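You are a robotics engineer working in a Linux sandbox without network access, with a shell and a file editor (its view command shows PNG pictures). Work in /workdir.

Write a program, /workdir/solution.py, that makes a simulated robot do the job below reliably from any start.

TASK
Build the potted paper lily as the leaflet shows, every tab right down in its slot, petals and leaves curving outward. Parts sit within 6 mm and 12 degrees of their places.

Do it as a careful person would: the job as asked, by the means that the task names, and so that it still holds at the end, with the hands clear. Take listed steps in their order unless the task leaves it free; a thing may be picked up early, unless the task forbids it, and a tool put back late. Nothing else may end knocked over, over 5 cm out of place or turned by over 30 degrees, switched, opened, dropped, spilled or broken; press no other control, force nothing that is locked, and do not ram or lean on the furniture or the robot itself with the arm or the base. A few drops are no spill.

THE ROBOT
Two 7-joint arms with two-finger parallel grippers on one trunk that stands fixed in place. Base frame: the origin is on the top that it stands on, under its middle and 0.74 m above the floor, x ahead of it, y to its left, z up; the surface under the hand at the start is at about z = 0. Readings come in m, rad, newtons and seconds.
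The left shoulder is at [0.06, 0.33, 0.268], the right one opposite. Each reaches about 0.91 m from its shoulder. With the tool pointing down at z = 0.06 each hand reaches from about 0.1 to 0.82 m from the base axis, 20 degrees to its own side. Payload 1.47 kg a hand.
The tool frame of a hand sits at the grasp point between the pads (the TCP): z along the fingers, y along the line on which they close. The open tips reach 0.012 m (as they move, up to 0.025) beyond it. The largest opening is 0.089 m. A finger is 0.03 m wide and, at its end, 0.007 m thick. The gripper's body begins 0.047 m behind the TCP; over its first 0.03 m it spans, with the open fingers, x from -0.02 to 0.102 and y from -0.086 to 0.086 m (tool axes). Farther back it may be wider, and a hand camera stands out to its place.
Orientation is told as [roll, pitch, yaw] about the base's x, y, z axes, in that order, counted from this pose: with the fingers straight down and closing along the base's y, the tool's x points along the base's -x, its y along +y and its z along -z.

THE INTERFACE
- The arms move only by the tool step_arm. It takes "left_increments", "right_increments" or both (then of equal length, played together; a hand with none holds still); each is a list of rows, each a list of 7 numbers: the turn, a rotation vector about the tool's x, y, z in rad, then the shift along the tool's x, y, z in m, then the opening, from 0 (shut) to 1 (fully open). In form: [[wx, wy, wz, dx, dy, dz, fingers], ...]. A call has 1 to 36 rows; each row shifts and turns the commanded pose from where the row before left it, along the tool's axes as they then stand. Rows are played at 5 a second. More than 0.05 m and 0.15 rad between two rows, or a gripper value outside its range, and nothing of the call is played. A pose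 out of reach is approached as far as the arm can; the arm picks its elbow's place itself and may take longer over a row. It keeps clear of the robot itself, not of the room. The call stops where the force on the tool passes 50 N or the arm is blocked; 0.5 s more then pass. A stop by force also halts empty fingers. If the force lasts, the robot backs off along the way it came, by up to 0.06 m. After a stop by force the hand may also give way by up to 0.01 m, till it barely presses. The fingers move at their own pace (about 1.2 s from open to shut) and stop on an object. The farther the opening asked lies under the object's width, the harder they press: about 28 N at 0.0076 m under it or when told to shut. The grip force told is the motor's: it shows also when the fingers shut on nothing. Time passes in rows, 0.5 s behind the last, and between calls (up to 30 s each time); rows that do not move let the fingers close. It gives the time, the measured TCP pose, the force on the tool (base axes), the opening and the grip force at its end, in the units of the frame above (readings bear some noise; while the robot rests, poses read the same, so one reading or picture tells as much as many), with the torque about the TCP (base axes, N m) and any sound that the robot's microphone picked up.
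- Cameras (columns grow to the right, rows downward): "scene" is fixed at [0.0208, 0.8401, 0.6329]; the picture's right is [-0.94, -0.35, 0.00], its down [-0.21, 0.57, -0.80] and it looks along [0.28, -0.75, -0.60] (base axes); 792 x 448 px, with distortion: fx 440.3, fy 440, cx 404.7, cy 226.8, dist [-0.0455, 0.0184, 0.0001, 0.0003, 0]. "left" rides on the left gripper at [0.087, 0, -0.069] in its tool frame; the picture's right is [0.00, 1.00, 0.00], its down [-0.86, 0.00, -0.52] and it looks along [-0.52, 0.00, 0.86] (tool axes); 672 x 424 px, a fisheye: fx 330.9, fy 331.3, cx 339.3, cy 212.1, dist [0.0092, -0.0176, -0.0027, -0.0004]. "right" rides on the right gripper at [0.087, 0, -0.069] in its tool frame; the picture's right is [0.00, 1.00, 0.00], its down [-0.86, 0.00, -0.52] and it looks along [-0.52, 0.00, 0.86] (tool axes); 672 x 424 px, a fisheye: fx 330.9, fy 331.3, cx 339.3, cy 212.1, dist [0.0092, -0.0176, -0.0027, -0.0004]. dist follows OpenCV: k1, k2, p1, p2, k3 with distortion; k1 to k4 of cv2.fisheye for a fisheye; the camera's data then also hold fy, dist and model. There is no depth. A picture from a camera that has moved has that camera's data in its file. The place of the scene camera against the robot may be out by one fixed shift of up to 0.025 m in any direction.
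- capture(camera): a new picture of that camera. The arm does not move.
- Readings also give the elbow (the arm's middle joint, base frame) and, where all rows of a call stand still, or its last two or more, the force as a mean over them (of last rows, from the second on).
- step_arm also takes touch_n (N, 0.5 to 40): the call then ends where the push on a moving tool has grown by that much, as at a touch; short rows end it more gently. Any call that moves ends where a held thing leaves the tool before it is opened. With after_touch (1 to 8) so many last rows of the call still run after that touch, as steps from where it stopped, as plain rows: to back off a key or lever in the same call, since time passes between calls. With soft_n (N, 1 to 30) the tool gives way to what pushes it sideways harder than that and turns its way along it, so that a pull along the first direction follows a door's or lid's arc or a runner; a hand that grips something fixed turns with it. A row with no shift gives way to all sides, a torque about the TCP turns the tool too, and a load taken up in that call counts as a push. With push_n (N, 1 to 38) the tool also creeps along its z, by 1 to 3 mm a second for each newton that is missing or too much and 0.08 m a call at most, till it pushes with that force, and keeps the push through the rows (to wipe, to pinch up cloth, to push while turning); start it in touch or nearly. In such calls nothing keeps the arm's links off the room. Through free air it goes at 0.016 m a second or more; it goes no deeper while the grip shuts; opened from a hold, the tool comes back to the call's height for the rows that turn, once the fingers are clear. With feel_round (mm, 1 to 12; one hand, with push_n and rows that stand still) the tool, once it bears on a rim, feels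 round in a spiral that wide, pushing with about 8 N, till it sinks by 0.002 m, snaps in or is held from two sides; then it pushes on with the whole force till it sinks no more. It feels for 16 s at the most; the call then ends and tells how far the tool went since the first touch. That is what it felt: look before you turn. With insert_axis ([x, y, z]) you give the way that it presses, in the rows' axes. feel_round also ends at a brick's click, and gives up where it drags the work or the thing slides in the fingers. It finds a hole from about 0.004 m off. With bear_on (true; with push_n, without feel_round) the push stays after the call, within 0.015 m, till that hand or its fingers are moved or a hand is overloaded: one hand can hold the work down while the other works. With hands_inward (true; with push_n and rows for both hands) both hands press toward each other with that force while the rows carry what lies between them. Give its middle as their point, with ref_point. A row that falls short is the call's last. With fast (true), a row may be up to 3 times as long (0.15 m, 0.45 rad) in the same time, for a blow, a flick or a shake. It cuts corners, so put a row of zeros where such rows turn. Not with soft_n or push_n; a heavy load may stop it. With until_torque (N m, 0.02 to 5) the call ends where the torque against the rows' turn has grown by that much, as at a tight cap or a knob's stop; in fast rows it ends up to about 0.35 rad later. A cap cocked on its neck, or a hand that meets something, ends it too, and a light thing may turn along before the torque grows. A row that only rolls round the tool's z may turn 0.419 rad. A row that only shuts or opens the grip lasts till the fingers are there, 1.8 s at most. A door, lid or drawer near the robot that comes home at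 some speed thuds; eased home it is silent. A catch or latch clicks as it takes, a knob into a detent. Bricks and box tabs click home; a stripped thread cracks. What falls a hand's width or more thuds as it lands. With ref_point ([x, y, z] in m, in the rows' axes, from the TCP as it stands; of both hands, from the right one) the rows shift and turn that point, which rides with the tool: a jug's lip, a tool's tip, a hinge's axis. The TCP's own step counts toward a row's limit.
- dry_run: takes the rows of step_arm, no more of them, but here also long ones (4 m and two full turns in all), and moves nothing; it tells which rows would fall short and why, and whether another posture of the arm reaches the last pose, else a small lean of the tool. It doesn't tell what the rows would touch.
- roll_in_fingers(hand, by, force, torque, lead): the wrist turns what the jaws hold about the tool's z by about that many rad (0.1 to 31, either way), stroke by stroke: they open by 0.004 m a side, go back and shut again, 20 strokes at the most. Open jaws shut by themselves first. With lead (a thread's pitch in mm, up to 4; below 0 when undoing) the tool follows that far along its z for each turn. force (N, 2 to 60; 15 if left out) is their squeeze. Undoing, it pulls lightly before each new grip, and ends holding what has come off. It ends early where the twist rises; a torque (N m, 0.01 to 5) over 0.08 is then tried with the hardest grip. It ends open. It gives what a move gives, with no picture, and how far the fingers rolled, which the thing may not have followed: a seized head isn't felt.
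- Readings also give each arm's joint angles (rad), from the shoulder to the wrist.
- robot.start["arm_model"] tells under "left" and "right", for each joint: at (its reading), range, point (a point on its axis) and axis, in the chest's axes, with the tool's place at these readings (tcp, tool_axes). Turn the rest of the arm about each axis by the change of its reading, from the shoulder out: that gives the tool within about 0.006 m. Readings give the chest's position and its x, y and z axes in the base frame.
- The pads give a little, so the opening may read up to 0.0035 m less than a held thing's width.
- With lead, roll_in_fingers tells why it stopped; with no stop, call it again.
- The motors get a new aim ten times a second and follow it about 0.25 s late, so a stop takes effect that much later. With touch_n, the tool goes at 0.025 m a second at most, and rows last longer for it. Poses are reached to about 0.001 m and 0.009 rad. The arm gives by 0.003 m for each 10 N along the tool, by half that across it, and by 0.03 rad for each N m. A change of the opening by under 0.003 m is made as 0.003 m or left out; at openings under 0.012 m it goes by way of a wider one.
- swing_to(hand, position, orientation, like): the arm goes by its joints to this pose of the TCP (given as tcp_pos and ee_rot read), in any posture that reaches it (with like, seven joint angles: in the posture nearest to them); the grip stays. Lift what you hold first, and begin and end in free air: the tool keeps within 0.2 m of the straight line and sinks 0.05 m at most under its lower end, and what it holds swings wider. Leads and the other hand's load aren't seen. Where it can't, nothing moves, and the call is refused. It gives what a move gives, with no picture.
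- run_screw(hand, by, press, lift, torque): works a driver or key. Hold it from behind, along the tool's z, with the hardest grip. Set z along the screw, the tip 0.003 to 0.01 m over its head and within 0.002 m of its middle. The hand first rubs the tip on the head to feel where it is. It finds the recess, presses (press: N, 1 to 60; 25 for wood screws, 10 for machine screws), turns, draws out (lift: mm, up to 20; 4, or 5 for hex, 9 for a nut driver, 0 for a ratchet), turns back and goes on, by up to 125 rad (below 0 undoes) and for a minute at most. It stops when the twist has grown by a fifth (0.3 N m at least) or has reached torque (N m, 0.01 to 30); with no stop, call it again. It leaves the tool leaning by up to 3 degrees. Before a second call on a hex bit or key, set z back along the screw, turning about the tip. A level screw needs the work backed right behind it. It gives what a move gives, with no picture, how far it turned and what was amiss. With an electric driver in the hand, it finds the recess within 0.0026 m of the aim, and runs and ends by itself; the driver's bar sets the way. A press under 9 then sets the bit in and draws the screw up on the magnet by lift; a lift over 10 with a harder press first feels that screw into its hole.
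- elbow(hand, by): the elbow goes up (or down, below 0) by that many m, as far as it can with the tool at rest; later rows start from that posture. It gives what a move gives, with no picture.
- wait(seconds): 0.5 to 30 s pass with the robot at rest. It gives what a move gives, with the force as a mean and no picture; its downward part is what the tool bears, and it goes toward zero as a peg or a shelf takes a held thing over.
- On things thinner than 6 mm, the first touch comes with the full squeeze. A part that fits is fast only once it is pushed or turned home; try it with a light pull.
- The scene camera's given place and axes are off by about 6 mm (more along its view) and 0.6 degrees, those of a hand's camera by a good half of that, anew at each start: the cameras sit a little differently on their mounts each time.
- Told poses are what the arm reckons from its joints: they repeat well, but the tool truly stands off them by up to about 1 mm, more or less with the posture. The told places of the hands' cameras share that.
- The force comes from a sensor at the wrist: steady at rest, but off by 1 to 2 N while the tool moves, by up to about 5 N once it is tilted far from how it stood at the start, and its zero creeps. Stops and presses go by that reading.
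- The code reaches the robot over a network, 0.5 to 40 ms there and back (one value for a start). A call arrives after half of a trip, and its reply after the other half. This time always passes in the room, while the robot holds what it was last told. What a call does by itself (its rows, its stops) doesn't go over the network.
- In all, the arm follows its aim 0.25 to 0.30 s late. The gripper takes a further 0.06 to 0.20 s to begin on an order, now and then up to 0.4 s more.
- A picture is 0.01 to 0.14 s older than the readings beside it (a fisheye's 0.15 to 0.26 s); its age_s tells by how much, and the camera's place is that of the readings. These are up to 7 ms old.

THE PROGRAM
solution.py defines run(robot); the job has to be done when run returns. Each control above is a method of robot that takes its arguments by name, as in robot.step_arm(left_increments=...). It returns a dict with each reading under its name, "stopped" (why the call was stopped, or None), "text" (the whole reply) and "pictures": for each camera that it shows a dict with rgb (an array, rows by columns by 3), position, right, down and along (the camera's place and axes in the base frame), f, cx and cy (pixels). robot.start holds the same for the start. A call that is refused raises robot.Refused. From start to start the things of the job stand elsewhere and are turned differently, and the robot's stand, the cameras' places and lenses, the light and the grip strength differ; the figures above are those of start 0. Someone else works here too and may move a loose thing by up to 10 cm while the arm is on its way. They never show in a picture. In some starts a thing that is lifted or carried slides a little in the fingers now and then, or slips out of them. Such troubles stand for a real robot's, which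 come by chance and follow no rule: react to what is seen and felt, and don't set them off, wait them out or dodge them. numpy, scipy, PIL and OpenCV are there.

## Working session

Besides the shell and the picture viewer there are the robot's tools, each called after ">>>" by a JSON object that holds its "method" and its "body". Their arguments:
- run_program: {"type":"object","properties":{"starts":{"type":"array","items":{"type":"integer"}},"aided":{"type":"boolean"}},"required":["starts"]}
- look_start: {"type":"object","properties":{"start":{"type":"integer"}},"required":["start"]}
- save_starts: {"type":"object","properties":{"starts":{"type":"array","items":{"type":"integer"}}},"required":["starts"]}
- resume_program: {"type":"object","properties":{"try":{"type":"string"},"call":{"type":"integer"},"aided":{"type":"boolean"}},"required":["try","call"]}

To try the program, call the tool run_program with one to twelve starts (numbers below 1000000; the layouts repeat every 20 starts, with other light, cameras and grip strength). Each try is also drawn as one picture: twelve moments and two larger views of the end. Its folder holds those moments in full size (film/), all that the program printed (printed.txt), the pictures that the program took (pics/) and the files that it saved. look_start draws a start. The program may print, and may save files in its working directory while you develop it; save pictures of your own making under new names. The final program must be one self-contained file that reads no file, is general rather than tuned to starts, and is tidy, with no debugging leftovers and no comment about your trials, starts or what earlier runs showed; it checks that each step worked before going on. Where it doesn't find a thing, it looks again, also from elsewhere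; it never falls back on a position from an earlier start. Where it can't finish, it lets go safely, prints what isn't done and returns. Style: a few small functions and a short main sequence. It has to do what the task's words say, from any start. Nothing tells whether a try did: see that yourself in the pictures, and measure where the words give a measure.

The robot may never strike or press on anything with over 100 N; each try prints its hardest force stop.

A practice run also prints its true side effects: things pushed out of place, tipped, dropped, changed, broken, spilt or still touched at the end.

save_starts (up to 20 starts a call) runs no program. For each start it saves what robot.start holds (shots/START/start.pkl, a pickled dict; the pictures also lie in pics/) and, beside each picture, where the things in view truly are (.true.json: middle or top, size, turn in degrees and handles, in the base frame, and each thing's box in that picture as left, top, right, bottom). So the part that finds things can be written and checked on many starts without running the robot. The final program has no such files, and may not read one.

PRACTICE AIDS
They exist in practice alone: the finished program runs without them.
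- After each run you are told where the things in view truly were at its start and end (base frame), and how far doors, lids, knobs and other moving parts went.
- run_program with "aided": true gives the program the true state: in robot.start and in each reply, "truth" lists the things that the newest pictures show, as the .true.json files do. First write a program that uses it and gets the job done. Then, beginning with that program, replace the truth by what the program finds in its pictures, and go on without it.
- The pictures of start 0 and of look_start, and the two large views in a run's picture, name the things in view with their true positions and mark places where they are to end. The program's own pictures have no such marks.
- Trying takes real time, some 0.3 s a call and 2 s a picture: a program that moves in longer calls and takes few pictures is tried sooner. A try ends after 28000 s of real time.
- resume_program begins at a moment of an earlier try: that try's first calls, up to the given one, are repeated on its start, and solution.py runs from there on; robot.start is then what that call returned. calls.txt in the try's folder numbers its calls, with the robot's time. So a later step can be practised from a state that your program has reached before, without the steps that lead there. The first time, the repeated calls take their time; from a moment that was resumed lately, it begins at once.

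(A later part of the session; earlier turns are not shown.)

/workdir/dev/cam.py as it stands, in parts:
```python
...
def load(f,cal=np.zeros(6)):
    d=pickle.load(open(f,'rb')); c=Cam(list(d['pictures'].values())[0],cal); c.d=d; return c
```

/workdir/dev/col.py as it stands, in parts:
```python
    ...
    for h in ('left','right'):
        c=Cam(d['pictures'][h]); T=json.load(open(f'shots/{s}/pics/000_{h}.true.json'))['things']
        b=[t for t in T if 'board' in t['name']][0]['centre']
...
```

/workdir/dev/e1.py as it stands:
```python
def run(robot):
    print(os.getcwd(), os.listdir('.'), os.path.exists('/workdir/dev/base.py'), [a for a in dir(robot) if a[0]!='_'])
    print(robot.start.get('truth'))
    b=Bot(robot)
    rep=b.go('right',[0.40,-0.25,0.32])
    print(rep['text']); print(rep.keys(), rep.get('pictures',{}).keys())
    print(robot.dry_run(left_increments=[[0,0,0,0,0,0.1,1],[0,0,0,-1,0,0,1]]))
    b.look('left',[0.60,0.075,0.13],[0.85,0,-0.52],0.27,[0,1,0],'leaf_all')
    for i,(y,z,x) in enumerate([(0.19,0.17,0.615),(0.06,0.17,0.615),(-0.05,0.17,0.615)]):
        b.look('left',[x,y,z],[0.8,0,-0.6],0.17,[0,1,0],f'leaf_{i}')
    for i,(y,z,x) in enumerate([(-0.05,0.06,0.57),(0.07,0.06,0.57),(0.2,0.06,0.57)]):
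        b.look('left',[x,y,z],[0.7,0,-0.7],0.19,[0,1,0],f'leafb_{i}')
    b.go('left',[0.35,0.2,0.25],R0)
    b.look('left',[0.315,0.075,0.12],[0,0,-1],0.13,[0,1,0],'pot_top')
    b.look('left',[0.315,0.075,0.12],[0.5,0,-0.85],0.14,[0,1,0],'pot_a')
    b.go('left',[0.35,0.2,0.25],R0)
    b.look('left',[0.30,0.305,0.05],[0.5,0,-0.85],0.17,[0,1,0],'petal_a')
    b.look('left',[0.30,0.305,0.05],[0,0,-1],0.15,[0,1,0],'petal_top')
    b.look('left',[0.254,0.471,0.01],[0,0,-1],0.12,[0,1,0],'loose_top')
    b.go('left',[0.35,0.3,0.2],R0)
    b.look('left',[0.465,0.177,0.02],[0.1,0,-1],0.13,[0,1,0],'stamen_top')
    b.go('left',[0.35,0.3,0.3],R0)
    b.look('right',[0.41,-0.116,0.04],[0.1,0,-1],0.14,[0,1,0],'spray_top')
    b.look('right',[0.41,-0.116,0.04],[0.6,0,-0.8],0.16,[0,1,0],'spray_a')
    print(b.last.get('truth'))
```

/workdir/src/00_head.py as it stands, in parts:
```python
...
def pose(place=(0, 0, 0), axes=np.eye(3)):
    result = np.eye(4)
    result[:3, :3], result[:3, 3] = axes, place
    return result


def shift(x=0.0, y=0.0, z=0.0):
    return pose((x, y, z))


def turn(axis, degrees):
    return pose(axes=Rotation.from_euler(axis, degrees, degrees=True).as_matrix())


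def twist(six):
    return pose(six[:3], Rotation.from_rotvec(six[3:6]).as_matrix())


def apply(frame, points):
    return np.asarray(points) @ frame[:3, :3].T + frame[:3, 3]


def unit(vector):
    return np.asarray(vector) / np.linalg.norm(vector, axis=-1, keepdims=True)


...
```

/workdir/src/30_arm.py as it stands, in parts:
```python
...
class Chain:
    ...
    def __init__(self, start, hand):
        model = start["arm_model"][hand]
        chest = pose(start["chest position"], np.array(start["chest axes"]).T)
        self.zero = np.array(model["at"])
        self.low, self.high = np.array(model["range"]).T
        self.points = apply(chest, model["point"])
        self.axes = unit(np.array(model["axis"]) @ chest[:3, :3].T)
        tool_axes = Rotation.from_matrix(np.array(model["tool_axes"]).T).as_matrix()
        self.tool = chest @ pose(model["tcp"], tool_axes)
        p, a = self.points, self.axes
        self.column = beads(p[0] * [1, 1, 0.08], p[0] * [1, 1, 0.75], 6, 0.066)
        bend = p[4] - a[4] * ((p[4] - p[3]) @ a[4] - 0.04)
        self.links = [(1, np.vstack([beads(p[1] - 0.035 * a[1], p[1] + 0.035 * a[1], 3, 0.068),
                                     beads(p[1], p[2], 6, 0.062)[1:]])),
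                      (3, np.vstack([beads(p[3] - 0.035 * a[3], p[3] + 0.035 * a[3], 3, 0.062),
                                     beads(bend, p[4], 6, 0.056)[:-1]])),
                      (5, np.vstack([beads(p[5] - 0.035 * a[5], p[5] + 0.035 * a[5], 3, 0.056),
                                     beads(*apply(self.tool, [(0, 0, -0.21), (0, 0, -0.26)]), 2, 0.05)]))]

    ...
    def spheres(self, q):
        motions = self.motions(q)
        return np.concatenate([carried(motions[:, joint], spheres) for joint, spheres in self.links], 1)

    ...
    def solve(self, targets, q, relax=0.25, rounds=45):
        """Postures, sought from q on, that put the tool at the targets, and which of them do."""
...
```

```bash
cd /workdir; cat > src/10_shapes.py <<'E'
# ---------------------------------------------------------------- the kit

ORANGE, GREEN, PALE, WOOD, MAT = range(5)


def loft(rings, colour):
    """A closed mesh (vertices, faces, the vertices' colours) over rings of points."""
    rings = np.array(rings, float)
    size = rings.shape[1]
    ends = rings[[0, -1]].mean(1, keepdims=True).repeat(size, 1)
    vertices = np.concatenate([ends[:1], rings, ends[1:]]).reshape(-1, 3)
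    a = np.arange(len(vertices) - size)
    b = a - a % size + (a + 1) % size
    return vertices, np.vstack([np.c_[a, b, b + size], np.c_[a, b + size, a + size]]), np.full(len(vertices), colour)


def block(thickness, width, bottom, top):
    corners = np.array([(1, 1), (-1, 1), (-1, -1), (1, -1)]) * (thickness / 2, width / 2)
    return loft([np.c_[corners, np.full(4, z)] * MM for z in np.linspace(bottom, top, 4)], GREEN)


def rod(heights, radii, colour, frame=np.eye(4), sides=12):
    around = np.arange(sides) * 2 * np.pi / sides
    return loft([apply(frame, np.c_[r * np.cos(around), r * np.sin(around), np.full(sides, z)] * MM)
                 for z, r in zip(heights, radii)], colour)


def blade(length, slopes, widths, cup, colour, frame):
    """A paper blade that arches toward +x; its slopes and half widths are given at even steps."""
    along = np.linspace(0, 1, 28)
    slope, half = (CubicSpline(np.linspace(0, 1, len(v)), v)(along)[:, None] for v in (np.radians(slopes), widths))
    steps = (slope[1:] + slope[:-1]) / 2
    x, z = (np.vstack([[0], np.cumsum(f(steps), 0)]) * length / len(steps) for f in (np.sin, np.cos))
    across = np.array([-1, -0.5, 0, 0.5, 1, 1, 0.5, 0, -0.5, -1])
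    rise = cup * half * across ** 2 + np.repeat([0.2, -0.2], 5)
    rings = np.stack([x - rise * np.cos(slope), half * across, z + rise * np.sin(slope)], -1)
    return loft(apply(frame, rings * MM), colour)


class Shape:
    """A mesh, and points spread evenly over it."""

    def __init__(self, meshes):
        offsets = np.cumsum([0] + [len(mesh[0]) for mesh in meshes])
        self.vertices = np.vstack([mesh[0] for mesh in meshes])
        self.faces = np.vstack([mesh[1] + offset for mesh, offset in zip(meshes, offsets)])
        self.colours = np.concatenate([mesh[2] for mesh in meshes])
        a, b, c = self.vertices[self.faces].swapaxes(0, 1)
        normals = np.cross(b - a, c - a)
        areas = np.cumsum(np.linalg.norm(normals, axis=1))
        picked = np.searchsorted(areas, (np.arange(160) + 0.5) / 160 * areas[-1])
        self.dots, self.normals = ((a + b + c) / 3)[picked], unit(normals[picked])
        self.dot_colours = self.colours[self.faces[picked, 0]]
        self.middle = self.dots.mean(0)
        cloud = np.vstack([self.vertices, (a + b + c) / 3])
        self.cloud = cloud[np.unique(np.round(cloud / (2.5 * MM)), axis=0, return_index=True)[1]]
E
cat > src/20_vision.py <<'E'
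# ---------------------------------------------------------------- pictures

def ramp(value, zero, one):
    return np.clip((value - zero) / (one - zero), 0, 1)


def colour_maps(image):
    """How surely each pixel shows a petal, green paper, the stamen, wood or the board's mat."""
    total = image.sum(2) + 4
    r, g, b = image.transpose(2, 0, 1) / total
    tests = [(ramp(r - b, 0.2, 0.4), ramp(r - g, 0.08, 0.18)),
             (ramp(g - b, 0.25, 0.4), ramp(g - r, 0.08, 0.16)),
             (ramp(g - b, 0.1, 0.17), ramp(g - r, -0.04, 0), ramp(r - b, 0.04, 0.12), ramp(g - r, 0.17, 0.11)),
             (ramp(r - g, 0, 0.025), ramp(r - b, 0.05, 0.1), ramp(r - b, 0.45, 0.35), ramp(g, 0.4, 0.38)),
             (ramp(g - r, 0.05, 0.11), ramp(g - b, 0.33, 0.25), ramp(g - b, 0.02, 0.05))]
    return np.array([np.min(test, 0) * ramp(total, 15, 35) for test in tests])


def sample(image, pixels):
    pixels = pixels.astype(np.float32)
    return cv2.remap(image, pixels[..., 0], pixels[..., 1], cv2.INTER_LINEAR, borderMode=cv2.BORDER_REPLICATE)


class View:
    """A fisheye picture with its camera. In its colour maps, 0.5 stands for what is hidden."""

    def __init__(self, picture, mount):
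        axes = Rotation.from_matrix(np.array([picture["right"], picture["down"], picture["along"]]).T)
        self.told = pose(picture["position"], axes.as_matrix())
        self.frame = self.told @ mount
        self.focal = np.array([picture["f"], picture["fy"]])
        self.centre = np.array([picture["cx"], picture["cy"]])
        self.lens = np.r_[picture["dist"][::-1], 1]
        self.image = cv2.GaussianBlur(picture["rgb"].astype(np.float32), (0, 0), 0.6)
        self.size = np.array(self.image.shape[1::-1])
        self.maps = colour_maps(self.image)
        self.hidden = np.zeros(self.image.shape[:2], bool)

    @property
    def eye(self):
        return self.frame[:3, 3]

    def project(self, points):
        local = (points - self.eye) @ self.frame[:3, :3]
        aside = np.hypot(local[..., 0], local[..., 1]) + 1e-12
        angle = np.arctan2(aside, local[..., 2])
        bent = np.minimum(angle, 1.3)
        return local[..., :2] * (angle * np.polyval(self.lens, bent ** 2) / aside)[..., None] * self.focal + self.centre

    def rays(self, pixels):
        flat = (pixels - self.centre) / self.focal
        angle = radius = np.linalg.norm(flat, axis=-1, keepdims=True) + 1e-12
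        for _ in range(5):
            angle = radius / np.polyval(self.lens, np.minimum(angle, 1.3) ** 2)
        return np.concatenate([flat * np.sin(angle) / radius, np.cos(angle)], -1) @ self.frame[:3, :3].T

    def at_height(self, pixels, z):
        rays = self.rays(pixels)
        return self.eye + rays * ((z - self.eye[2]) / np.minimum(rays[..., 2:], -0.01))

    def within(self, pixels, border=3):
        return ((pixels > border) & (pixels < self.size - 1 - border)).all(-1)

    def silhouette(self, shape, frame, scale=1):
        pixels = self.project(apply(frame, shape.vertices))
        mask = np.zeros(self.size[::-1] * scale, np.uint8)
        corners = pixels[shape.faces]
        a, b = corners[:, 1] - corners[:, 0], corners[:, 2] - corners[:, 0]
        facing = shape.faces[a[:, 0] * b[:, 1] - a[:, 1] * b[:, 0] > 1e-9]
        for triangle in np.round(((pixels[facing] + 0.5) * scale - 0.5) * 16).astype(np.int32):
            cv2.fillConvexPoly(mask, triangle, 1, 8, 4)
        return mask, pixels, facing

    def outline(self, shape, frame):
        """Points on a shape's outline (in its own frame), their pixels, outward normals and colours."""
        mask, pixels, facing = self.silhouette(shape, frame, 3)
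        edges = np.vstack([facing[:, [0, 1]], facing[:, [1, 2]], facing[:, [2, 0]]])
        edges = edges[~np.isin(edges @ (len(pixels), 1), edges @ (1, len(pixels)))]
        lengths = np.linalg.norm(pixels[edges[:, 1]] - pixels[edges[:, 0]], axis=1)
        marks = np.arange(1, lengths.sum(), max(2.5, lengths.sum() / 700))
        which = np.searchsorted(np.cumsum(lengths), marks)
        share = ((np.cumsum(lengths)[which] - marks) / lengths[which])[:, None]
        a, b = edges[which].T
        points = shape.vertices[a] * share + shape.vertices[b] * (1 - share)
        spots, normals = self.project(apply(frame, points)), unit(pixels[b] - pixels[a])[:, ::-1] * (1, -1)
        free = self.within(spots, 5)
        for out in (0.8, 2):
            column, row = np.clip(np.round((spots + normals * out) * 3 + 1), 0, self.size * 3 - 1).astype(int).T
            free &= mask[row, column] == 0
        return points[free], spots[free], normals[free], shape.colours[a[free]]

    def edges(self, spots, normals, colours, reach):
        """How far out along each normal that colour ends, and whether such an edge was found."""
        steps = np.arange(-reach - 3, reach + 3.1, 0.5)
        track = spots[:, None] + normals[:, None] * steps[:, None]
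        inside = np.choose(colours[:, None], [sample(layer, track) for layer in self.maps[:3]])
        shades = sample(self.image, track)
        contrast = np.linalg.norm(shades[:, 8:-4] - shades[:, 4:-8], axis=2)
        drop = np.maximum(inside[:, 1:-11], inside[:, 4:-8]) - inside[:, 12:]
        peaks = (contrast[:, 1:-1] >= np.maximum(contrast[:, :-2], contrast[:, 2:])) & (drop[:, 1:-1] > 0.4)
        merit = peaks * contrast[:, 1:-1] * np.exp(-(steps[7:-7] / reach) ** 2)
        rows, best = np.arange(len(spots)), merit.argmax(1)
        before, at, after = (contrast[rows, best + k] for k in range(3))
        return steps[7 + best] + 0.25 * (before - after) / np.minimum(before - 2 * at + after, -1e-6), merit.any(1)

    def hide(self, mask):
        self.hidden |= mask > 0

    def hide_spheres(self, spheres):
        mask = np.zeros(self.hidden.shape, np.uint8)
        radii = self.focal[0] * spheres[:, 3] / np.linalg.norm(spheres[:, :3] - self.eye, axis=1)
        for pixel, radius in zip(self.project(spheres[:, :3]), radii):
            cv2.circle(mask, np.round(pixel).astype(int), int(1.15 * radius + 2), 1, -1)
        self.hide(mask & (self.maps[:3].max(0) < 0.3))

    def hide_shape(self, shape, frame):
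        self.hide(cv2.dilate(self.silhouette(shape, frame)[0], np.ones((5, 5), np.uint8)))


def refine(shape, frame, views, reaches=(8, 6, 4, 3, 2, 2), trust=np.full(6, 20.0)):
    """The pose near this one in which a shape's outline fits the pictures, and the share that fits in each."""
    pivot, first = shift(*shape.middle), frame
    for reach in reaches:
        slopes, misses, shares = [], [], []
        for view in views:
            points, spots, normals, colours = view.outline(shape, frame)
            if len(points) < 12:
                shares.append(np.nan)
                continue
            miss, found = view.edges(spots, normals, colours, reach + 0.5)
            shown = found | (sample(view.hidden.astype(np.float32), spots[None])[0] == 0)
            shares.append((found & (np.abs(miss) < 1.3)).sum() / shown.sum() if shown.sum() > 12 else np.nan)
            nudged = [view.project(apply(frame @ pivot @ twist(six) @ inv(pivot), points)) for six in np.eye(6) * 1e-5]
            slopes.append(((np.array(nudged) - spots) * normals).sum(2).T[found] / 1e-5)
            misses.append(miss[found])
        if not slopes:
            break
        slopes, misses, step = np.vstack(slopes), np.concatenate(misses), np.zeros(6)
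        stiffness = np.diag((trust * [10, 10, 10, 0.5, 0.5, 0.5]) ** 2)
        for _ in range(4):
            weighted = slopes.T / (1 + ((misses - slopes @ step) / (0.3 * reach)) ** 2)
            step = np.linalg.solve(weighted @ slopes + stiffness, weighted @ misses)
        frame = frame @ pivot @ twist(step) @ inv(pivot)
    return frame, np.array(shares)
E
cat > dev/lib.py <<'E'
import sys,glob,pickle,os,json,time; sys.path.insert(0,'/workdir/dev')
for f in sorted(glob.glob('/workdir/src/*.py')): exec(compile(open(f).read(),f,'exec'))
np.set_printoptions(precision=3,suppress=True,linewidth=170)
def sheet(T,cols,out):
    T=list(T)
    while len(T)%cols: T.append(0*T[0])
    cv2.imwrite(out,np.vstack([np.hstack(T[i:i+cols]) for i in range(0,len(T),cols)]))
def tile(view,shape,frame,size=320,gam=.7,marks=()):
    p=view.outline(shape,frame)[1]
    if len(p)<2: return np.zeros((size,size,3),np.uint8)
    q=np.vstack([p]+[np.atleast_2d(m) for m in marks])
    m=(q.min(0)+q.max(0))/2; z=size/((q.max(0)-q.min(0)).max()+20); A=np.array([[z,0,size/2-z*m[0]],[0,z,size/2-z*m[1]]])
    im=cv2.warpAffine((255*(view.image[:,:,::-1]/255.)**gam).astype(np.uint8),A,(size,size),flags=cv2.INTER_CUBIC)
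    for u in p*z+A[:,2]: cv2.circle(im,tuple(np.round(u).astype(int)),1,(255,255,0),-1)
    for m in marks:
        for u in np.atleast_2d(m)*z+A[:,2]: cv2.circle(im,tuple(np.round(u).astype(int)),1,(255,0,255),-1)
    return im
CAL0=np.load('/workdir/dev/cal0.npy')
def old(f):
    d=pickle.load(open('/workdir/runs/'+f+'.pkl','rb')); h,p=list(d['pictures'].items())[0]
    v=View(p,twist(CAL0[:6] if h=='left' else CAL0[6:12])); v.d=d; return v
def fit_model(make,x,sig,items,poses,reaches,hold=None,free_shift=2.5):
    x0=x.copy(); P0=np.array(poses); dp=np.zeros((len(poses),6)); sh=np.zeros((len(items),2)); bias=np.zeros(1)
    for reach in reaches:
        S=make(x); obs=[]; tree=None
        for n,(v,k) in enumerate(items):
            pts,spots,nrm,col=v.outline(S,P0[k]@twist(dp[k])); d,ok=v.edges(spots+sh[n],nrm,col,reach+.5)
            dist,idx=cKDTree(S.vertices).query(pts,2); w=dist[:,::-1]/dist.sum(1,keepdims=True); rest=pts-(S.vertices[idx]*w[...,None]).sum(1)
            obs.append((idx[ok],w[ok],rest[ok],nrm[ok],(spots+sh[n]+nrm*d[:,None])[ok]))
        def res(y):
            V=make(y[:len(x)],True); D=y[len(x):len(x)+dp.size].reshape(-1,6); H=y[len(x)+dp.size:-1].reshape(-1,2); out=[]
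            for n,((v,k),(idx,w,rest,nrm,q)) in enumerate(zip(items,obs)):
                out.append(((v.project(apply(P0[k]@twist(D[k]),(V[idx]*w[...,None]).sum(1)+rest))+H[n]-q)*nrm).sum(1)+y[-1])
            return np.concatenate(out+[(y[:len(x)]-x0)/sig*.5,np.tile(H.ravel()/free_shift*1,8),np.tile((D*(hold if hold is not None else 1e-3)).ravel(),30)])
        s=least_squares(res,np.r_[x,dp.ravel(),sh.ravel(),bias],x_scale='jac',loss='cauchy',f_scale=max(.5,reach/4),max_nfev=5)
        x=s.x[:len(x)]; dp=s.x[len(x):len(x)+dp.size].reshape(-1,6); sh=s.x[len(x)+dp.size:-1].reshape(-1,2); bias=s.x[-1:]
    n=sum(len(o[0]) for o in obs); print('points',n,'median',np.median(np.abs(s.fun[:n])),'bias',bias,'shifts',sh.ravel().round(1))
    return x,[P0[k]@twist(dp[k]) for k in range(len(P0))],sh
def maker(f):
    def make(x,quick=False): return np.vstack([m[0] for m in f(x)]) if quick else Shape(f(x))
    return make
E
cat > dev/fit2.py <<'E'
from lib import *
which=sys.argv[1]; R='003_start0/'
if which=='petal':
    def f(x): return [block(x[0],x[1],0,x[2]),block(x[3],x[4],-x[5],0),blade(x[6],x[7:12],x[12:21],x[21],ORANGE,shift(x[22]*MM,0,x[2]*MM))]
    x=np.r_[5,11.7,7,3,9,13,110.5,4.8,31,57.1,85,140,5.7,8.1,11.2,14.6,17,17.5,15.3,9.5,.6,.25,.5]; sig=np.r_[[1]*6,10,[15]*5,[2]*9,.2,1]
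    items=[(old(R+f'pet{i:02d}'),0) for i in range(7)]+[(old('002_start0/petal_a'),0),(old('002_start0/petal_top'),0)]
    poses=[shift(.26,.305,.024)@turn('y',4)]
    S=maker(f)(x)
    for k in range(7):
        v=old(f'005_start0/side{k}'); o=old(f'005_start0/own{k}'); d=v.d
        tool=pose(d['left_tcp_pos'],Rotation.from_euler('xyz',d['left_ee_rot']).as_matrix())@DOWN
        g=tool@inv(shift(.302,.305,.097)@DOWN)@shift(.26,.305,.024)@turn('y',7)
        g,sh=refine(S,g,[v,o],(14,10,8,6,4,3,2,2)); print(k,sh,(inv(tool)@g)[:3,3]*1000,Rotation.from_matrix((inv(tool@DOWN)@g)[:3,:3]).as_euler('xyz',True))
        g2,sh=refine(S,g,[o],(4,3,2,2,2)); print(k,sh,(inv(tool)@g2)[:3,3]*1000,Rotation.from_matrix((inv(tool@DOWN)@g2)[:3,:3]).as_euler('xyz',True))
        if k in (0,1,2,4,5,6): poses.append(g); items+=[(v,len(poses)-1),(o,len(poses)-1)][:2 if k in(0,4) else 1]
    x,P,sh=fit_model(maker(f),x,sig,items,poses,(6,4,3,3,2,2,2))
if which=='spray':
    def f(x): return [block(x[0],x[1],0,x[2])]+[blade(l,th,x[10:17],x[17],GREEN,shift(x[26]*MM,0,x[3]*MM)@turn('z',a)) for a,l,th in((0,x[4],x[5:10]),(x[18],x[19],x[20:25]),(-x[18],x[19],x[20:25]))]
    x=np.r_[5,13.4,16,10,98,20,53,80,107,120,5.2,6.4,8.1,8.4,7.3,4.4,.5,.27,30,86,12,50,78,110,120,0,0]; sig=np.r_[[1]*4,10,[15]*5,[2]*6,.1,.2,5,10,[15]*5,1,1]
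    items=[(old(R+n),0) for n in ['spr00','spr01','spr02','spr03','spr04','spr05','spr06','pot09','pot10']]+[(old('005_start0/sp0a'),0)]
    x,P,sh=fit_model(maker(f),x,sig,items,[shift(.41,-.0753,.024)@turn('z',-90)@turn('y',3.7)],(6,4,3,3,2,2,2,2),hold=np.array([1000,1000,5000,60,60,60]))
if which=='stamen':
    def f(x):
        m=[rod([-x[0],-x[0]+.8,-x[0]+2.8,0,0,8,20,35,50],[x[1]*.2,x[1]*.7,x[1],x[1],*x[2:7]],PALE),rod([50,65,x[7]],[3,1.5,1.5],PALE)]
        for a in range(0,360,60):
            F=turn('z',a)@shift(x[8]*MM,0,.045)@turn('y',x[9]); m+=[rod([0,x[10]],[1.3,1.1],PALE,F,5),rod([x[10],x[11]],[x[12],x[12]],ORANGE,F,6)]
        return m
    x=np.r_[13.3,2.9,5.8,6.6,6.8,6.5,6.2,79,4,14,23,36,2.6]; sig=np.r_[[1]*7,1,2,5,5,5,1]
    items=[(old(R+n),0) for n in ['sta00','sta01','sta02','pot02']]
    ax=unit([-.559,.823,.096]); S=maker(f)(x)
    c=[refine(S,pose([.495165,.146781,.014785],Rotation.align_vectors([ax],[[0,0,1]])[0].as_matrix())@turn('z',a),[i[0] for i in items]) for a in range(0,60,10)]
    print([s for g,s in c]); g=max(c,key=lambda c:c[1].sum())[0]
    x,P,sh=fit_model(maker(f),x,sig,items,[g],(6,4,3,3,2,2,2,2),free_shift=1)
print(np.round(x,2).tolist()); print(P[0][:3,3]*1000,Rotation.from_matrix(P[0][:3,:3]).as_euler('xyz',True))
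S=maker(f)(x); print(S.vertices.min(0)*1000,S.vertices.max(0)*1000,S.vertices[S.vertices[:,1].argmax()]*1000)
T=[]
for (v,k),s in zip(items,sh): v.centre=v.centre+s; T.append(tile(v,S,P[k],320 if which!='stamen' else 400))
sheet(T,5 if which!='stamen' else 4,f'view/{which}.png')
E
time python3 dev/fit2.py petal; python3 dev/fit2.py spray; python3 dev/fit2.py stamen; python3 - <<'E'
import cv2,numpy as np
cv2.imwrite('/workdir/view/a.png',np.vstack([cv2.imread(f'/workdir/view/{n}.png') for n in('spray','stamen')]))
E
```

```text
0 [0.492 0.646] [41.372 -0.303 73.558] [-0.105  4.271 -0.087]
0 [0.641] [43.142 -0.335 71.012] [-0.421  6.812 -0.542]
1 [0.603 0.579] [41.668 -0.818 72.796] [-1.149  4.607 -0.845]
1 [0.633] [43.263 -0.483 70.815] [-0.577  6.963 -0.591]
2 [0.551 0.61 ] [41.688 -0.389 72.942] [-0.44   4.362 -0.405]
2 [0.647] [43.046 -0.343 71.151] [-0.411  6.669 -0.409]
3 [0.542 0.631] [41.204 -0.18  73.783] [0.147 4.112 0.217]
3 [0.654] [43.301 -0.31  70.541] [-0.442  7.186 -0.495]
4 [0.788 0.688] [40.95  -0.262 72.104] [-0.411  4.751 -0.355]
4 [0.699] [40.947 -0.553 72.312] [-1.031  4.86  -0.846]
5 [0.812 0.657] [41.258  0.026 72.575] [-0.257  4.51   0.095]
5 [0.684] [41.167 -0.139 72.616] [-0.77   4.884 -0.654]
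6 [0.797 0.619] [40.846 -0.161 72.59 ] [0.256 4.426 0.573]
6 [0.682] [40.821 -0.621 72.46 ] [-0.995  4.904 -0.876]
points 2430 median 0.24477509939412845 bias [-0.288] shifts [ 0.   0.4  0.7  0.   0.4 -0.2  0.1  0.1  0.2 -0.2  0.7  0.8  0.6  0.7  0.6 -0.2  1.3 -0.4 -0.1  0.5 -0.2 -0.2 -0.  -0.  -0.  -0.  -0.2 -0.1 -0.3  0.5 -0.  -0.  -0.
 -0. ]
[5.2, 12.13, 7.36, 3.86, 10.13, 14.0, 110.09, 8.75, 30.94, 57.63, 85.83, 157.38, 6.42, 8.28, 11.61, 14.53, 17.2, 17.46, 15.2, 9.24, 0.26, 0.26, 0.4]
[260.508 304.491  24.408] [-0.505  3.357 -0.367]
[ -2.6   -17.638 -13.997] [77.552 17.638 65.92 ] [31.534 17.638 59.925]
points 2033 median 0.2732885739651476 bias [-0.425] shifts [ 0.9  1.7  0.8  1.2 -0.1 -0.5  0.7 -0.3  1.  -0.8  2.9  1.3  2.3 -0.8  0.2  0.1 -0.3 -0.1  2.4  0.2]
[4.35, 13.88, 16.34, 10.74, 98.05, 6.18, 59.23, 80.41, 107.59, 116.73, 7.17, 7.05, 8.64, 8.59, 7.4, 4.32, 0.76, 0.35, 30.25, 84.31, 19.36, 52.58, 79.3, 110.09, 121.67, 0.0, 1.21]
[410.105 -75.317  24.001] [ -0.054   3.593 -90.018]
[ -4.607 -36.466   0.   ] [85.164 36.466 41.56 ] [62.214 36.466 24.368]
[array([0.794, 0.359, 0.689, 0.82 ]), array([0.805, 0.351, 0.698, 0.789]), array([0.842, 0.679, 0.81 , 0.776]), array([0.84 , 0.693, 0.813, 0.786]), array([0.833, 0.672, 0.814, 0.771]), array([0.833, 0.667, 0.809, 0.775])]
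points 746 median 0.31164604402148155 bias [-0.179] shifts [-0.4 -0.4 -0.  -0.1 -0.1  0.1  0.5  0.3]
[15.24, 3.05, 6.23, 6.99, 7.05, 6.59, 7.01, 79.91, 4.13, 15.98, 21.49, 34.37, 2.56]
[494.5   147.763  15.056] [-84.195  -1.019  34.137]
[-16.058 -13.949 -15.235] [16.058 13.949 79.913] [-5.492 13.949 77.692]
real	0m12.377s
user	0m15.050s
sys	0m0.595s
```

View /workdir/view/petal.png

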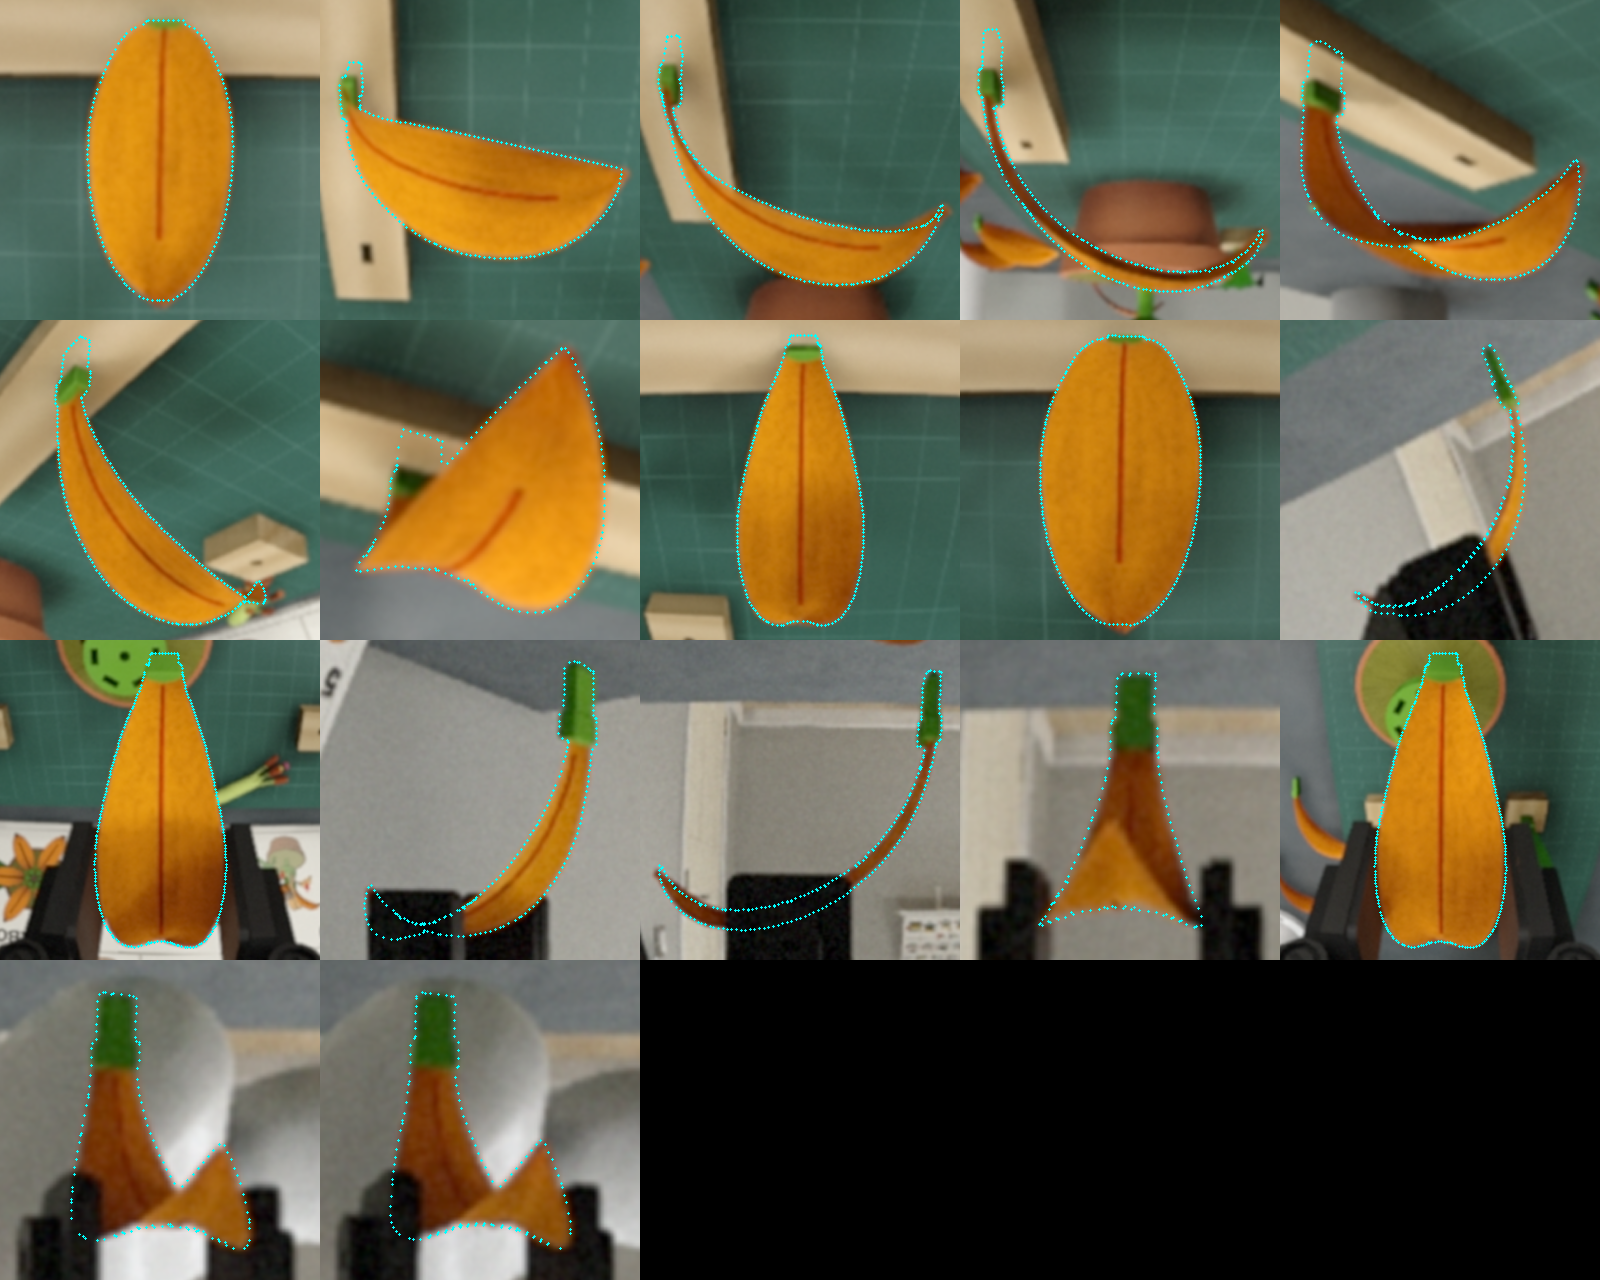

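View /workdir/view/a.png

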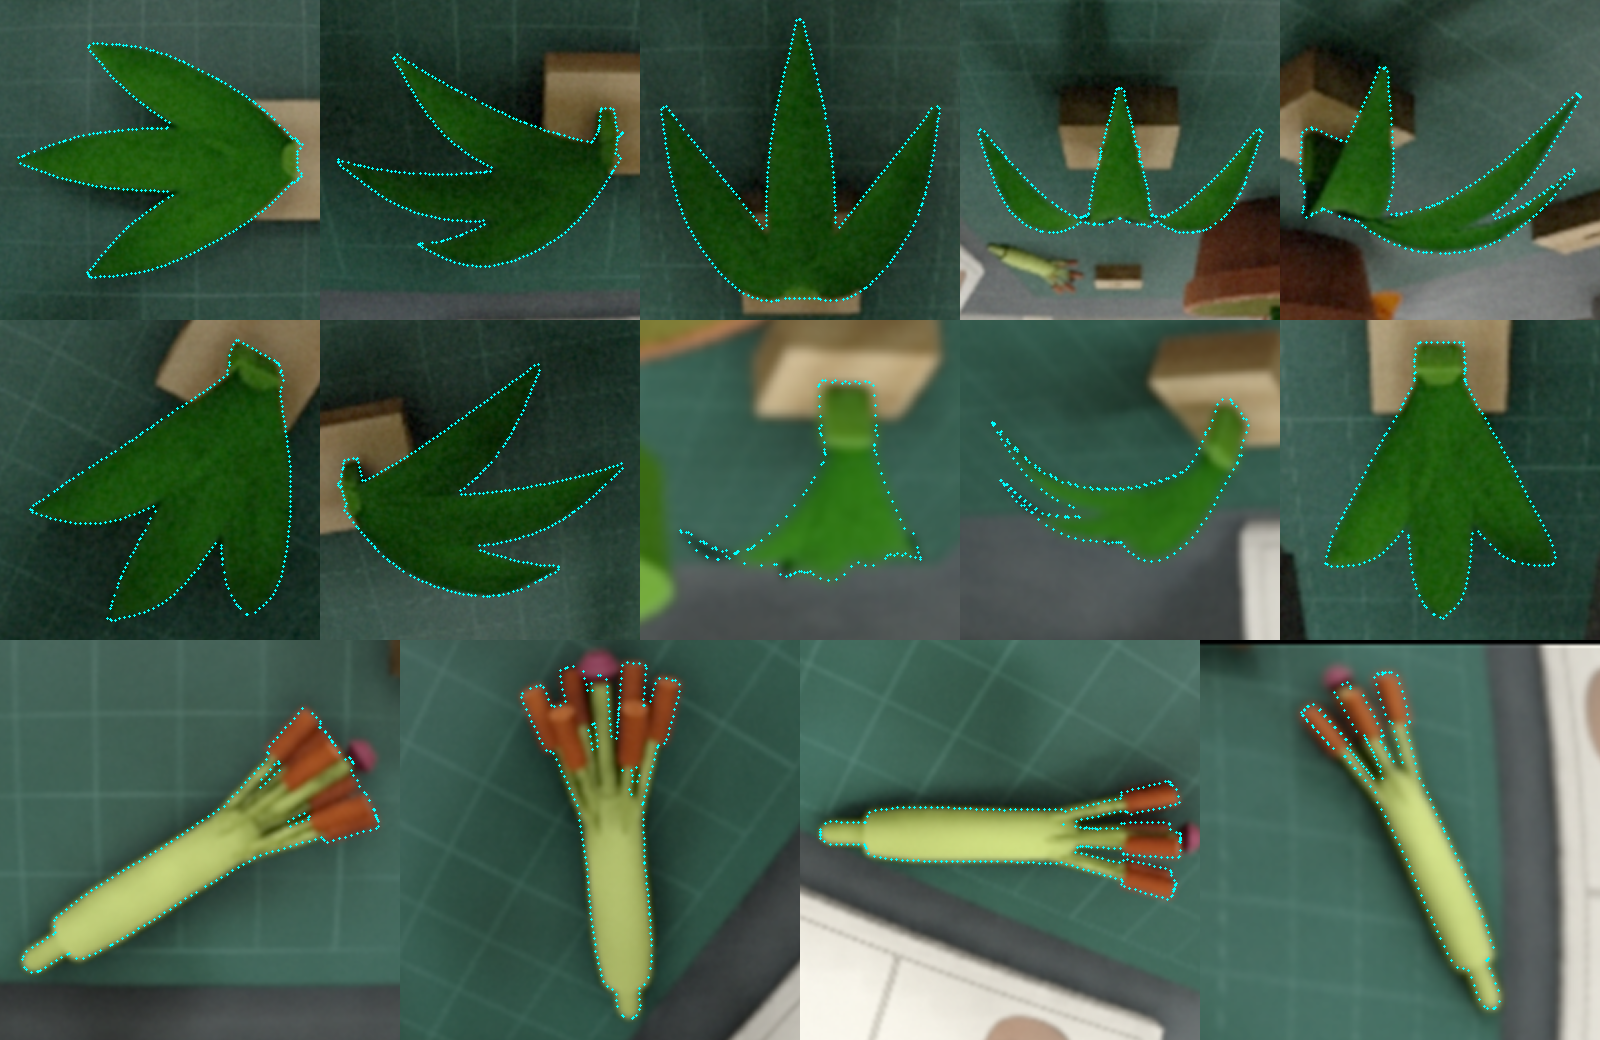

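```bash
cd /workdir; python3 - <<'E'
s=open('src/20_vision.py').read()
s=s.replace("""        for triangle in np.round(((pixels[facing] + 0.5) * scale - 0.5) * 16).astype(np.int32):
            cv2.fillConvexPoly(mask, triangle, 1, 8, 4)
""","""        triangles = np.round(((pixels[facing] + 0.5) * scale - 0.5) * 16).astype(np.int32)
        for triangle, colour in zip(triangles, shape.colours[facing[:, 0]].tolist()):
            cv2.fillConvexPoly(mask, triangle, 1 + colour, 8, 4)
""")
s=s.replace("            free &= mask[row, column] == 0\n","            free &= (mask[row, column] == 0) | (mask[row, column] > 1) & (shape.colours[a] == ORANGE)\n")
s=s.replace("""            slopes.append(((np.array(nudged) - spots) * normals).sum(2).T[found] / 1e-5)
            misses.append(miss[found])
""","""            slopes.append(((np.array(nudged) - spots) * normals).sum(2).T[found] / 1e-5)
            misses.append(miss[found])
            weights.append(np.where(points[found, 2] < 8 * MM, 3, 1))
""").replace("slopes, misses, shares = [], [], []","slopes, misses, weights, shares = [], [], [], []").replace("weighted = slopes.T / (1","weighted = slopes.T * np.concatenate(weights) / (1")
open('src/20_vision.py','w').write(s)
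s=open('dev/lib.py').read().replace("*nrm).sum(1)+y[-1])","*nrm).sum(1)+0*y[-1])"); open('dev/lib.py','w').write(s)
s=open('dev/fit2.py').read()
s=s.replace("x=np.r_[5,13.4,16,10,98,20,53,80,107,120,5.2,6.4,8.1,8.4,7.3,4.4,.5,.27,30,86,12,50,78,110,120,0,0]; sig=np.r_[[1]*4,10,[15]*5,[2]*6,.1,.2,5,10,[15]*5,1,1]","x=np.r_[5,13.4,16,15,93,30,60,83,107,120,4.6,6.8,8.4,8.4,7.1,4.2,.5,.3,30,80,25,56,82,110,120,0,1]; sig=np.r_[.05,1,.1,.01,10,[15]*5,.05,[2]*5,.1,.2,5,10,[15]*5,1,.2]")
s=s.replace("x=np.r_[5,11.7,7,3,9,13,110.5,4.8,31,57.1,85,140,5.7,8.1,11.2,14.6,17,17.5,15.3,9.5,.6,.25,.5]","x=np.r_[5,11.9,7.2,3.6,9.8,14,110,8,31,57.6,85.8,155,6,8.1,11.4,14.4,17,17.4,15.2,9.2,.3,.26,.4]")
s=s.replace("rod([-x[0],-x[0]+.8,-x[0]+2.8,0,0,8,20,35,50]","rod([-x[0],-x[0]+.8,-x[0]+2.8,0,0,8,20,35,50]").replace("sig=np.r_[[1]*7,1,2,5,5,5,1]","sig=np.r_[.05,[1]*6,1,2,5,5,5,1]").replace("x=np.r_[13.3,2.9","x=np.r_[14,2.9")
s=s.replace("poses=[shift(.26,.305,.024)@turn('y',4)]","poses=[shift(.2603,.3046,.0243)@turn('y',3.5)]").replace("@turn('y',7)","@turn('y',4.5)")
open('dev/fit2.py','w').write(s)
E
python3 dev/fit2.py petal; python3 dev/fit2.py spray; python3 dev/fit2.py stamen
```

```text
0 [0.479 0.632] [40.899 -0.373 73.399] [-0.466  3.341 -0.665]
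0 [0.622] [41.1   -0.353 73.184] [-0.387  3.593 -0.564]
1 [0.639 0.575] [41.148 -0.514 72.265] [-0.888  4.226 -1.241]
1 [0.63] [41.11  -0.45  73.234] [-0.348  3.581 -0.357]
2 [0.64  0.639] [41.522 -0.338 72.351] [-0.265  4.2   -0.183]
2 [0.626] [41.139 -0.341 73.119] [-0.364  3.661 -0.432]
3 [0.557 0.639] [40.946 -0.351 73.265] [-0.362  3.612 -0.357]
3 [0.629] [41.009 -0.323 73.168] [-0.358  3.636 -0.419]
4 [0.811 0.706] [40.267 -0.249 72.155] [-0.501  3.929 -0.491]
4 [0.698] [40.309 -0.435 72.298] [-0.688  3.69  -0.448]
5 [0.827 0.689] [40.815 -0.02  72.312] [-0.485  3.825 -0.355]
5 [0.682] [40.712 -0.115 72.35 ] [-0.78   3.827 -0.75 ]
6 [0.843 0.672] [40.409 -0.276 72.27 ] [-0.23   3.782 -0.16 ]
6 [0.696] [40.292 -0.54  72.358] [-0.817  3.742 -0.76 ]
points 2529 median 0.5028291021007913 bias [0.] shifts [0. 0. 0. 0. 0. 0. 0. 0. 0. 0. 0. 0. 0. 0. 0. 0. 0. 0. 0. 0. 0. 0. 0. 0. 0. 0. 0. 0. 0. 0. 0. 0. 0. 0.]
[5.0, 11.9, 7.2, 3.6, 9.8, 14.0, 110.0, 8.0, 31.0, 57.6, 85.8, 155.0, 6.0, 8.1, 11.4, 14.4, 17.0, 17.4, 15.2, 9.2, 0.3, 0.26, 0.4]
[260.3 304.6  24.3] [0.  3.5 0. ]
[ -2.5   -17.527 -14.   ] [77.676 17.527 65.777] [35.348 17.527 61.648]
points 1727 median 0.5703500136732967 bias [0.] shifts [ 0.7  2.5  0.2  0.4  0.  -0.4  0.4 -0.3  0.3 -0.2  5.5  2.7  1.1 -0.2 -0.1 -0.  -0.3 -0.2  8.6  0.4]
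[4.96, 12.52, 15.97, 15.0, 93.33, 30.0, 59.82, 82.52, 106.73, 119.13, 4.6, 7.0, 8.38, 8.34, 7.16, 4.31, 0.69, 0.3, 30.07, 80.28, 29.46, 56.52, 81.56, 109.68, 120.17, -0.0, 1.12]
[410.131 -75.439  23.998] [ -0.178   3.668 -89.927]
[ -2.479 -35.685   0.   ] [84.126 35.685 41.549] [61.371 35.685 25.668]
[array([0.598, 0.34 , 0.671, 0.673]), array([0.765, 0.335, 0.697, 0.779]), array([0.839, 0.712, 0.778, 0.757]), array([0.825, 0.718, 0.777, 0.76 ]), array([0.839, 0.721, 0.779, 0.752]), array([0.835, 0.714, 0.779, 0.742])]
points 794 median 0.34006208181381536 bias [-17193.76] shifts [-0.2 -0.5 -0.  -0.1  0.1  0.3  0.5  0.3]
[13.99, 2.96, 5.7, 6.83, 6.94, 6.45, 7.34, 30.25, 3.3, 17.09, 23.2, 35.87, 2.43]
[495.316 146.639  14.733] [-84.155  -0.96   34.152]
[-16.162 -14.043 -13.991] [16.162 14.043 80.003] [-5.683 14.043 78.933]
```

```bash
cd /workdir; sed -i 's/return np.concatenate(out+\[(y\[:len(x)\]-x0)\/sig\*.5,/return np.concatenate(out+[y[-1:]*100,np.tile((y[:len(x)]-x0)\/sig*.3,3),/; s/max_nfev=5/max_nfev=12/; s/loss=.cauchy./loss="soft_l1"/' dev/lib.py; python3 dev/fit2.py petal | tail -4; python3 dev/fit2.py spray; python3 dev/fit2.py stamen | tail -4
```

```text
 -0. ]
[4.99, 11.99, 7.82, 3.64, 9.79, 13.74, 109.23, 3.84, 31.09, 56.65, 85.78, 153.24, 6.37, 8.29, 11.64, 14.52, 17.13, 17.29, 15.06, 9.11, 0.51, 0.24, 0.79]
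[260.631 304.613  24.918] [-0.339  4.153 -0.306]
[ -2.495 -17.521 -13.739] [76.9   17.521 66.177] [30.929 17.521 60.053]
points 2042 median 0.2830274446856146 bias [0.] shifts [ 0.6  1.6  0.3  1.1 -0.1 -0.8  0.7 -0.5  1.4 -1.1  2.7  1.5  2.5 -0.8  0.1  0.1 -0.3 -0.2  2.2  0.3]
[4.99, 13.31, 15.99, 15.0, 94.01, 38.93, 58.59, 81.61, 109.13, 117.17, 4.72, 7.17, 8.45, 8.29, 6.99, 3.95, 0.57, 0.29, 30.21, 81.43, 36.03, 55.89, 81.5, 111.68, 122.41, -0.0, 0.62]
[410.183 -75.659  23.983] [ -0.053   3.635 -90.06 ]
[ -2.849 -36.229   0.   ] [84.523 36.229 41.58 ] [61.701 36.229 24.461]
points 784 median 0.32520226044964295 bias [0.] shifts [-0.2 -0.6 -0.  -0.1  0.1  0.3  0.5  0.2]
[13.98, 2.95, 5.67, 6.87, 6.98, 6.37, 10.13, 79.92, 3.66, 16.56, 23.11, 35.79, 2.39]
[495.352 146.656  14.721] [-84.141  -0.795  34.175]
[-16.153 -14.032 -13.98 ] [16.153 14.032 79.984] [-5.71  14.032 78.962]
```

```bash
cd /workdir; cat > dev/t.py <<'E'
from lib import *
T=[]
for f,z,c,h in (('003_start0/pet00',.024,(.26,.305),.11),('002_start0/pot_top',.024,(.41,.245),.04),('003_start0/spr00',.024,(.41,-.075),.04),('003_start0/rpot00',.07,(.315,.075),.07),('003_start0/pot02',.07,(.315,.075),.07),('003_start0/pot00',.121,(.315,.075),.04)):
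    v=old(f); g=np.linspace(-h,h,500); X,Y=np.meshgrid(g,g); im=sample(v.image,v.project(np.stack([c[0]+X,c[1]+Y,0*X+z],-1)))
    im=(255*(im[:,:,::-1]/255)**.6).astype(np.uint8).copy()
    for k in np.arange(-.11,.11,.01):
        p=int((k+h)/2/h*499); cv2.line(im,(p,245),(p,255),(255,255,255)); cv2.line(im,(245,p),(255,p),(255,255,255))
    if z==.07: cv2.circle(im,(250,250),int(.056/h*250),(255,255,0))
    T.append(im)
sheet(T,3,'view/a.png')
E
python3 dev/t.py
```

```text
(no output)
```

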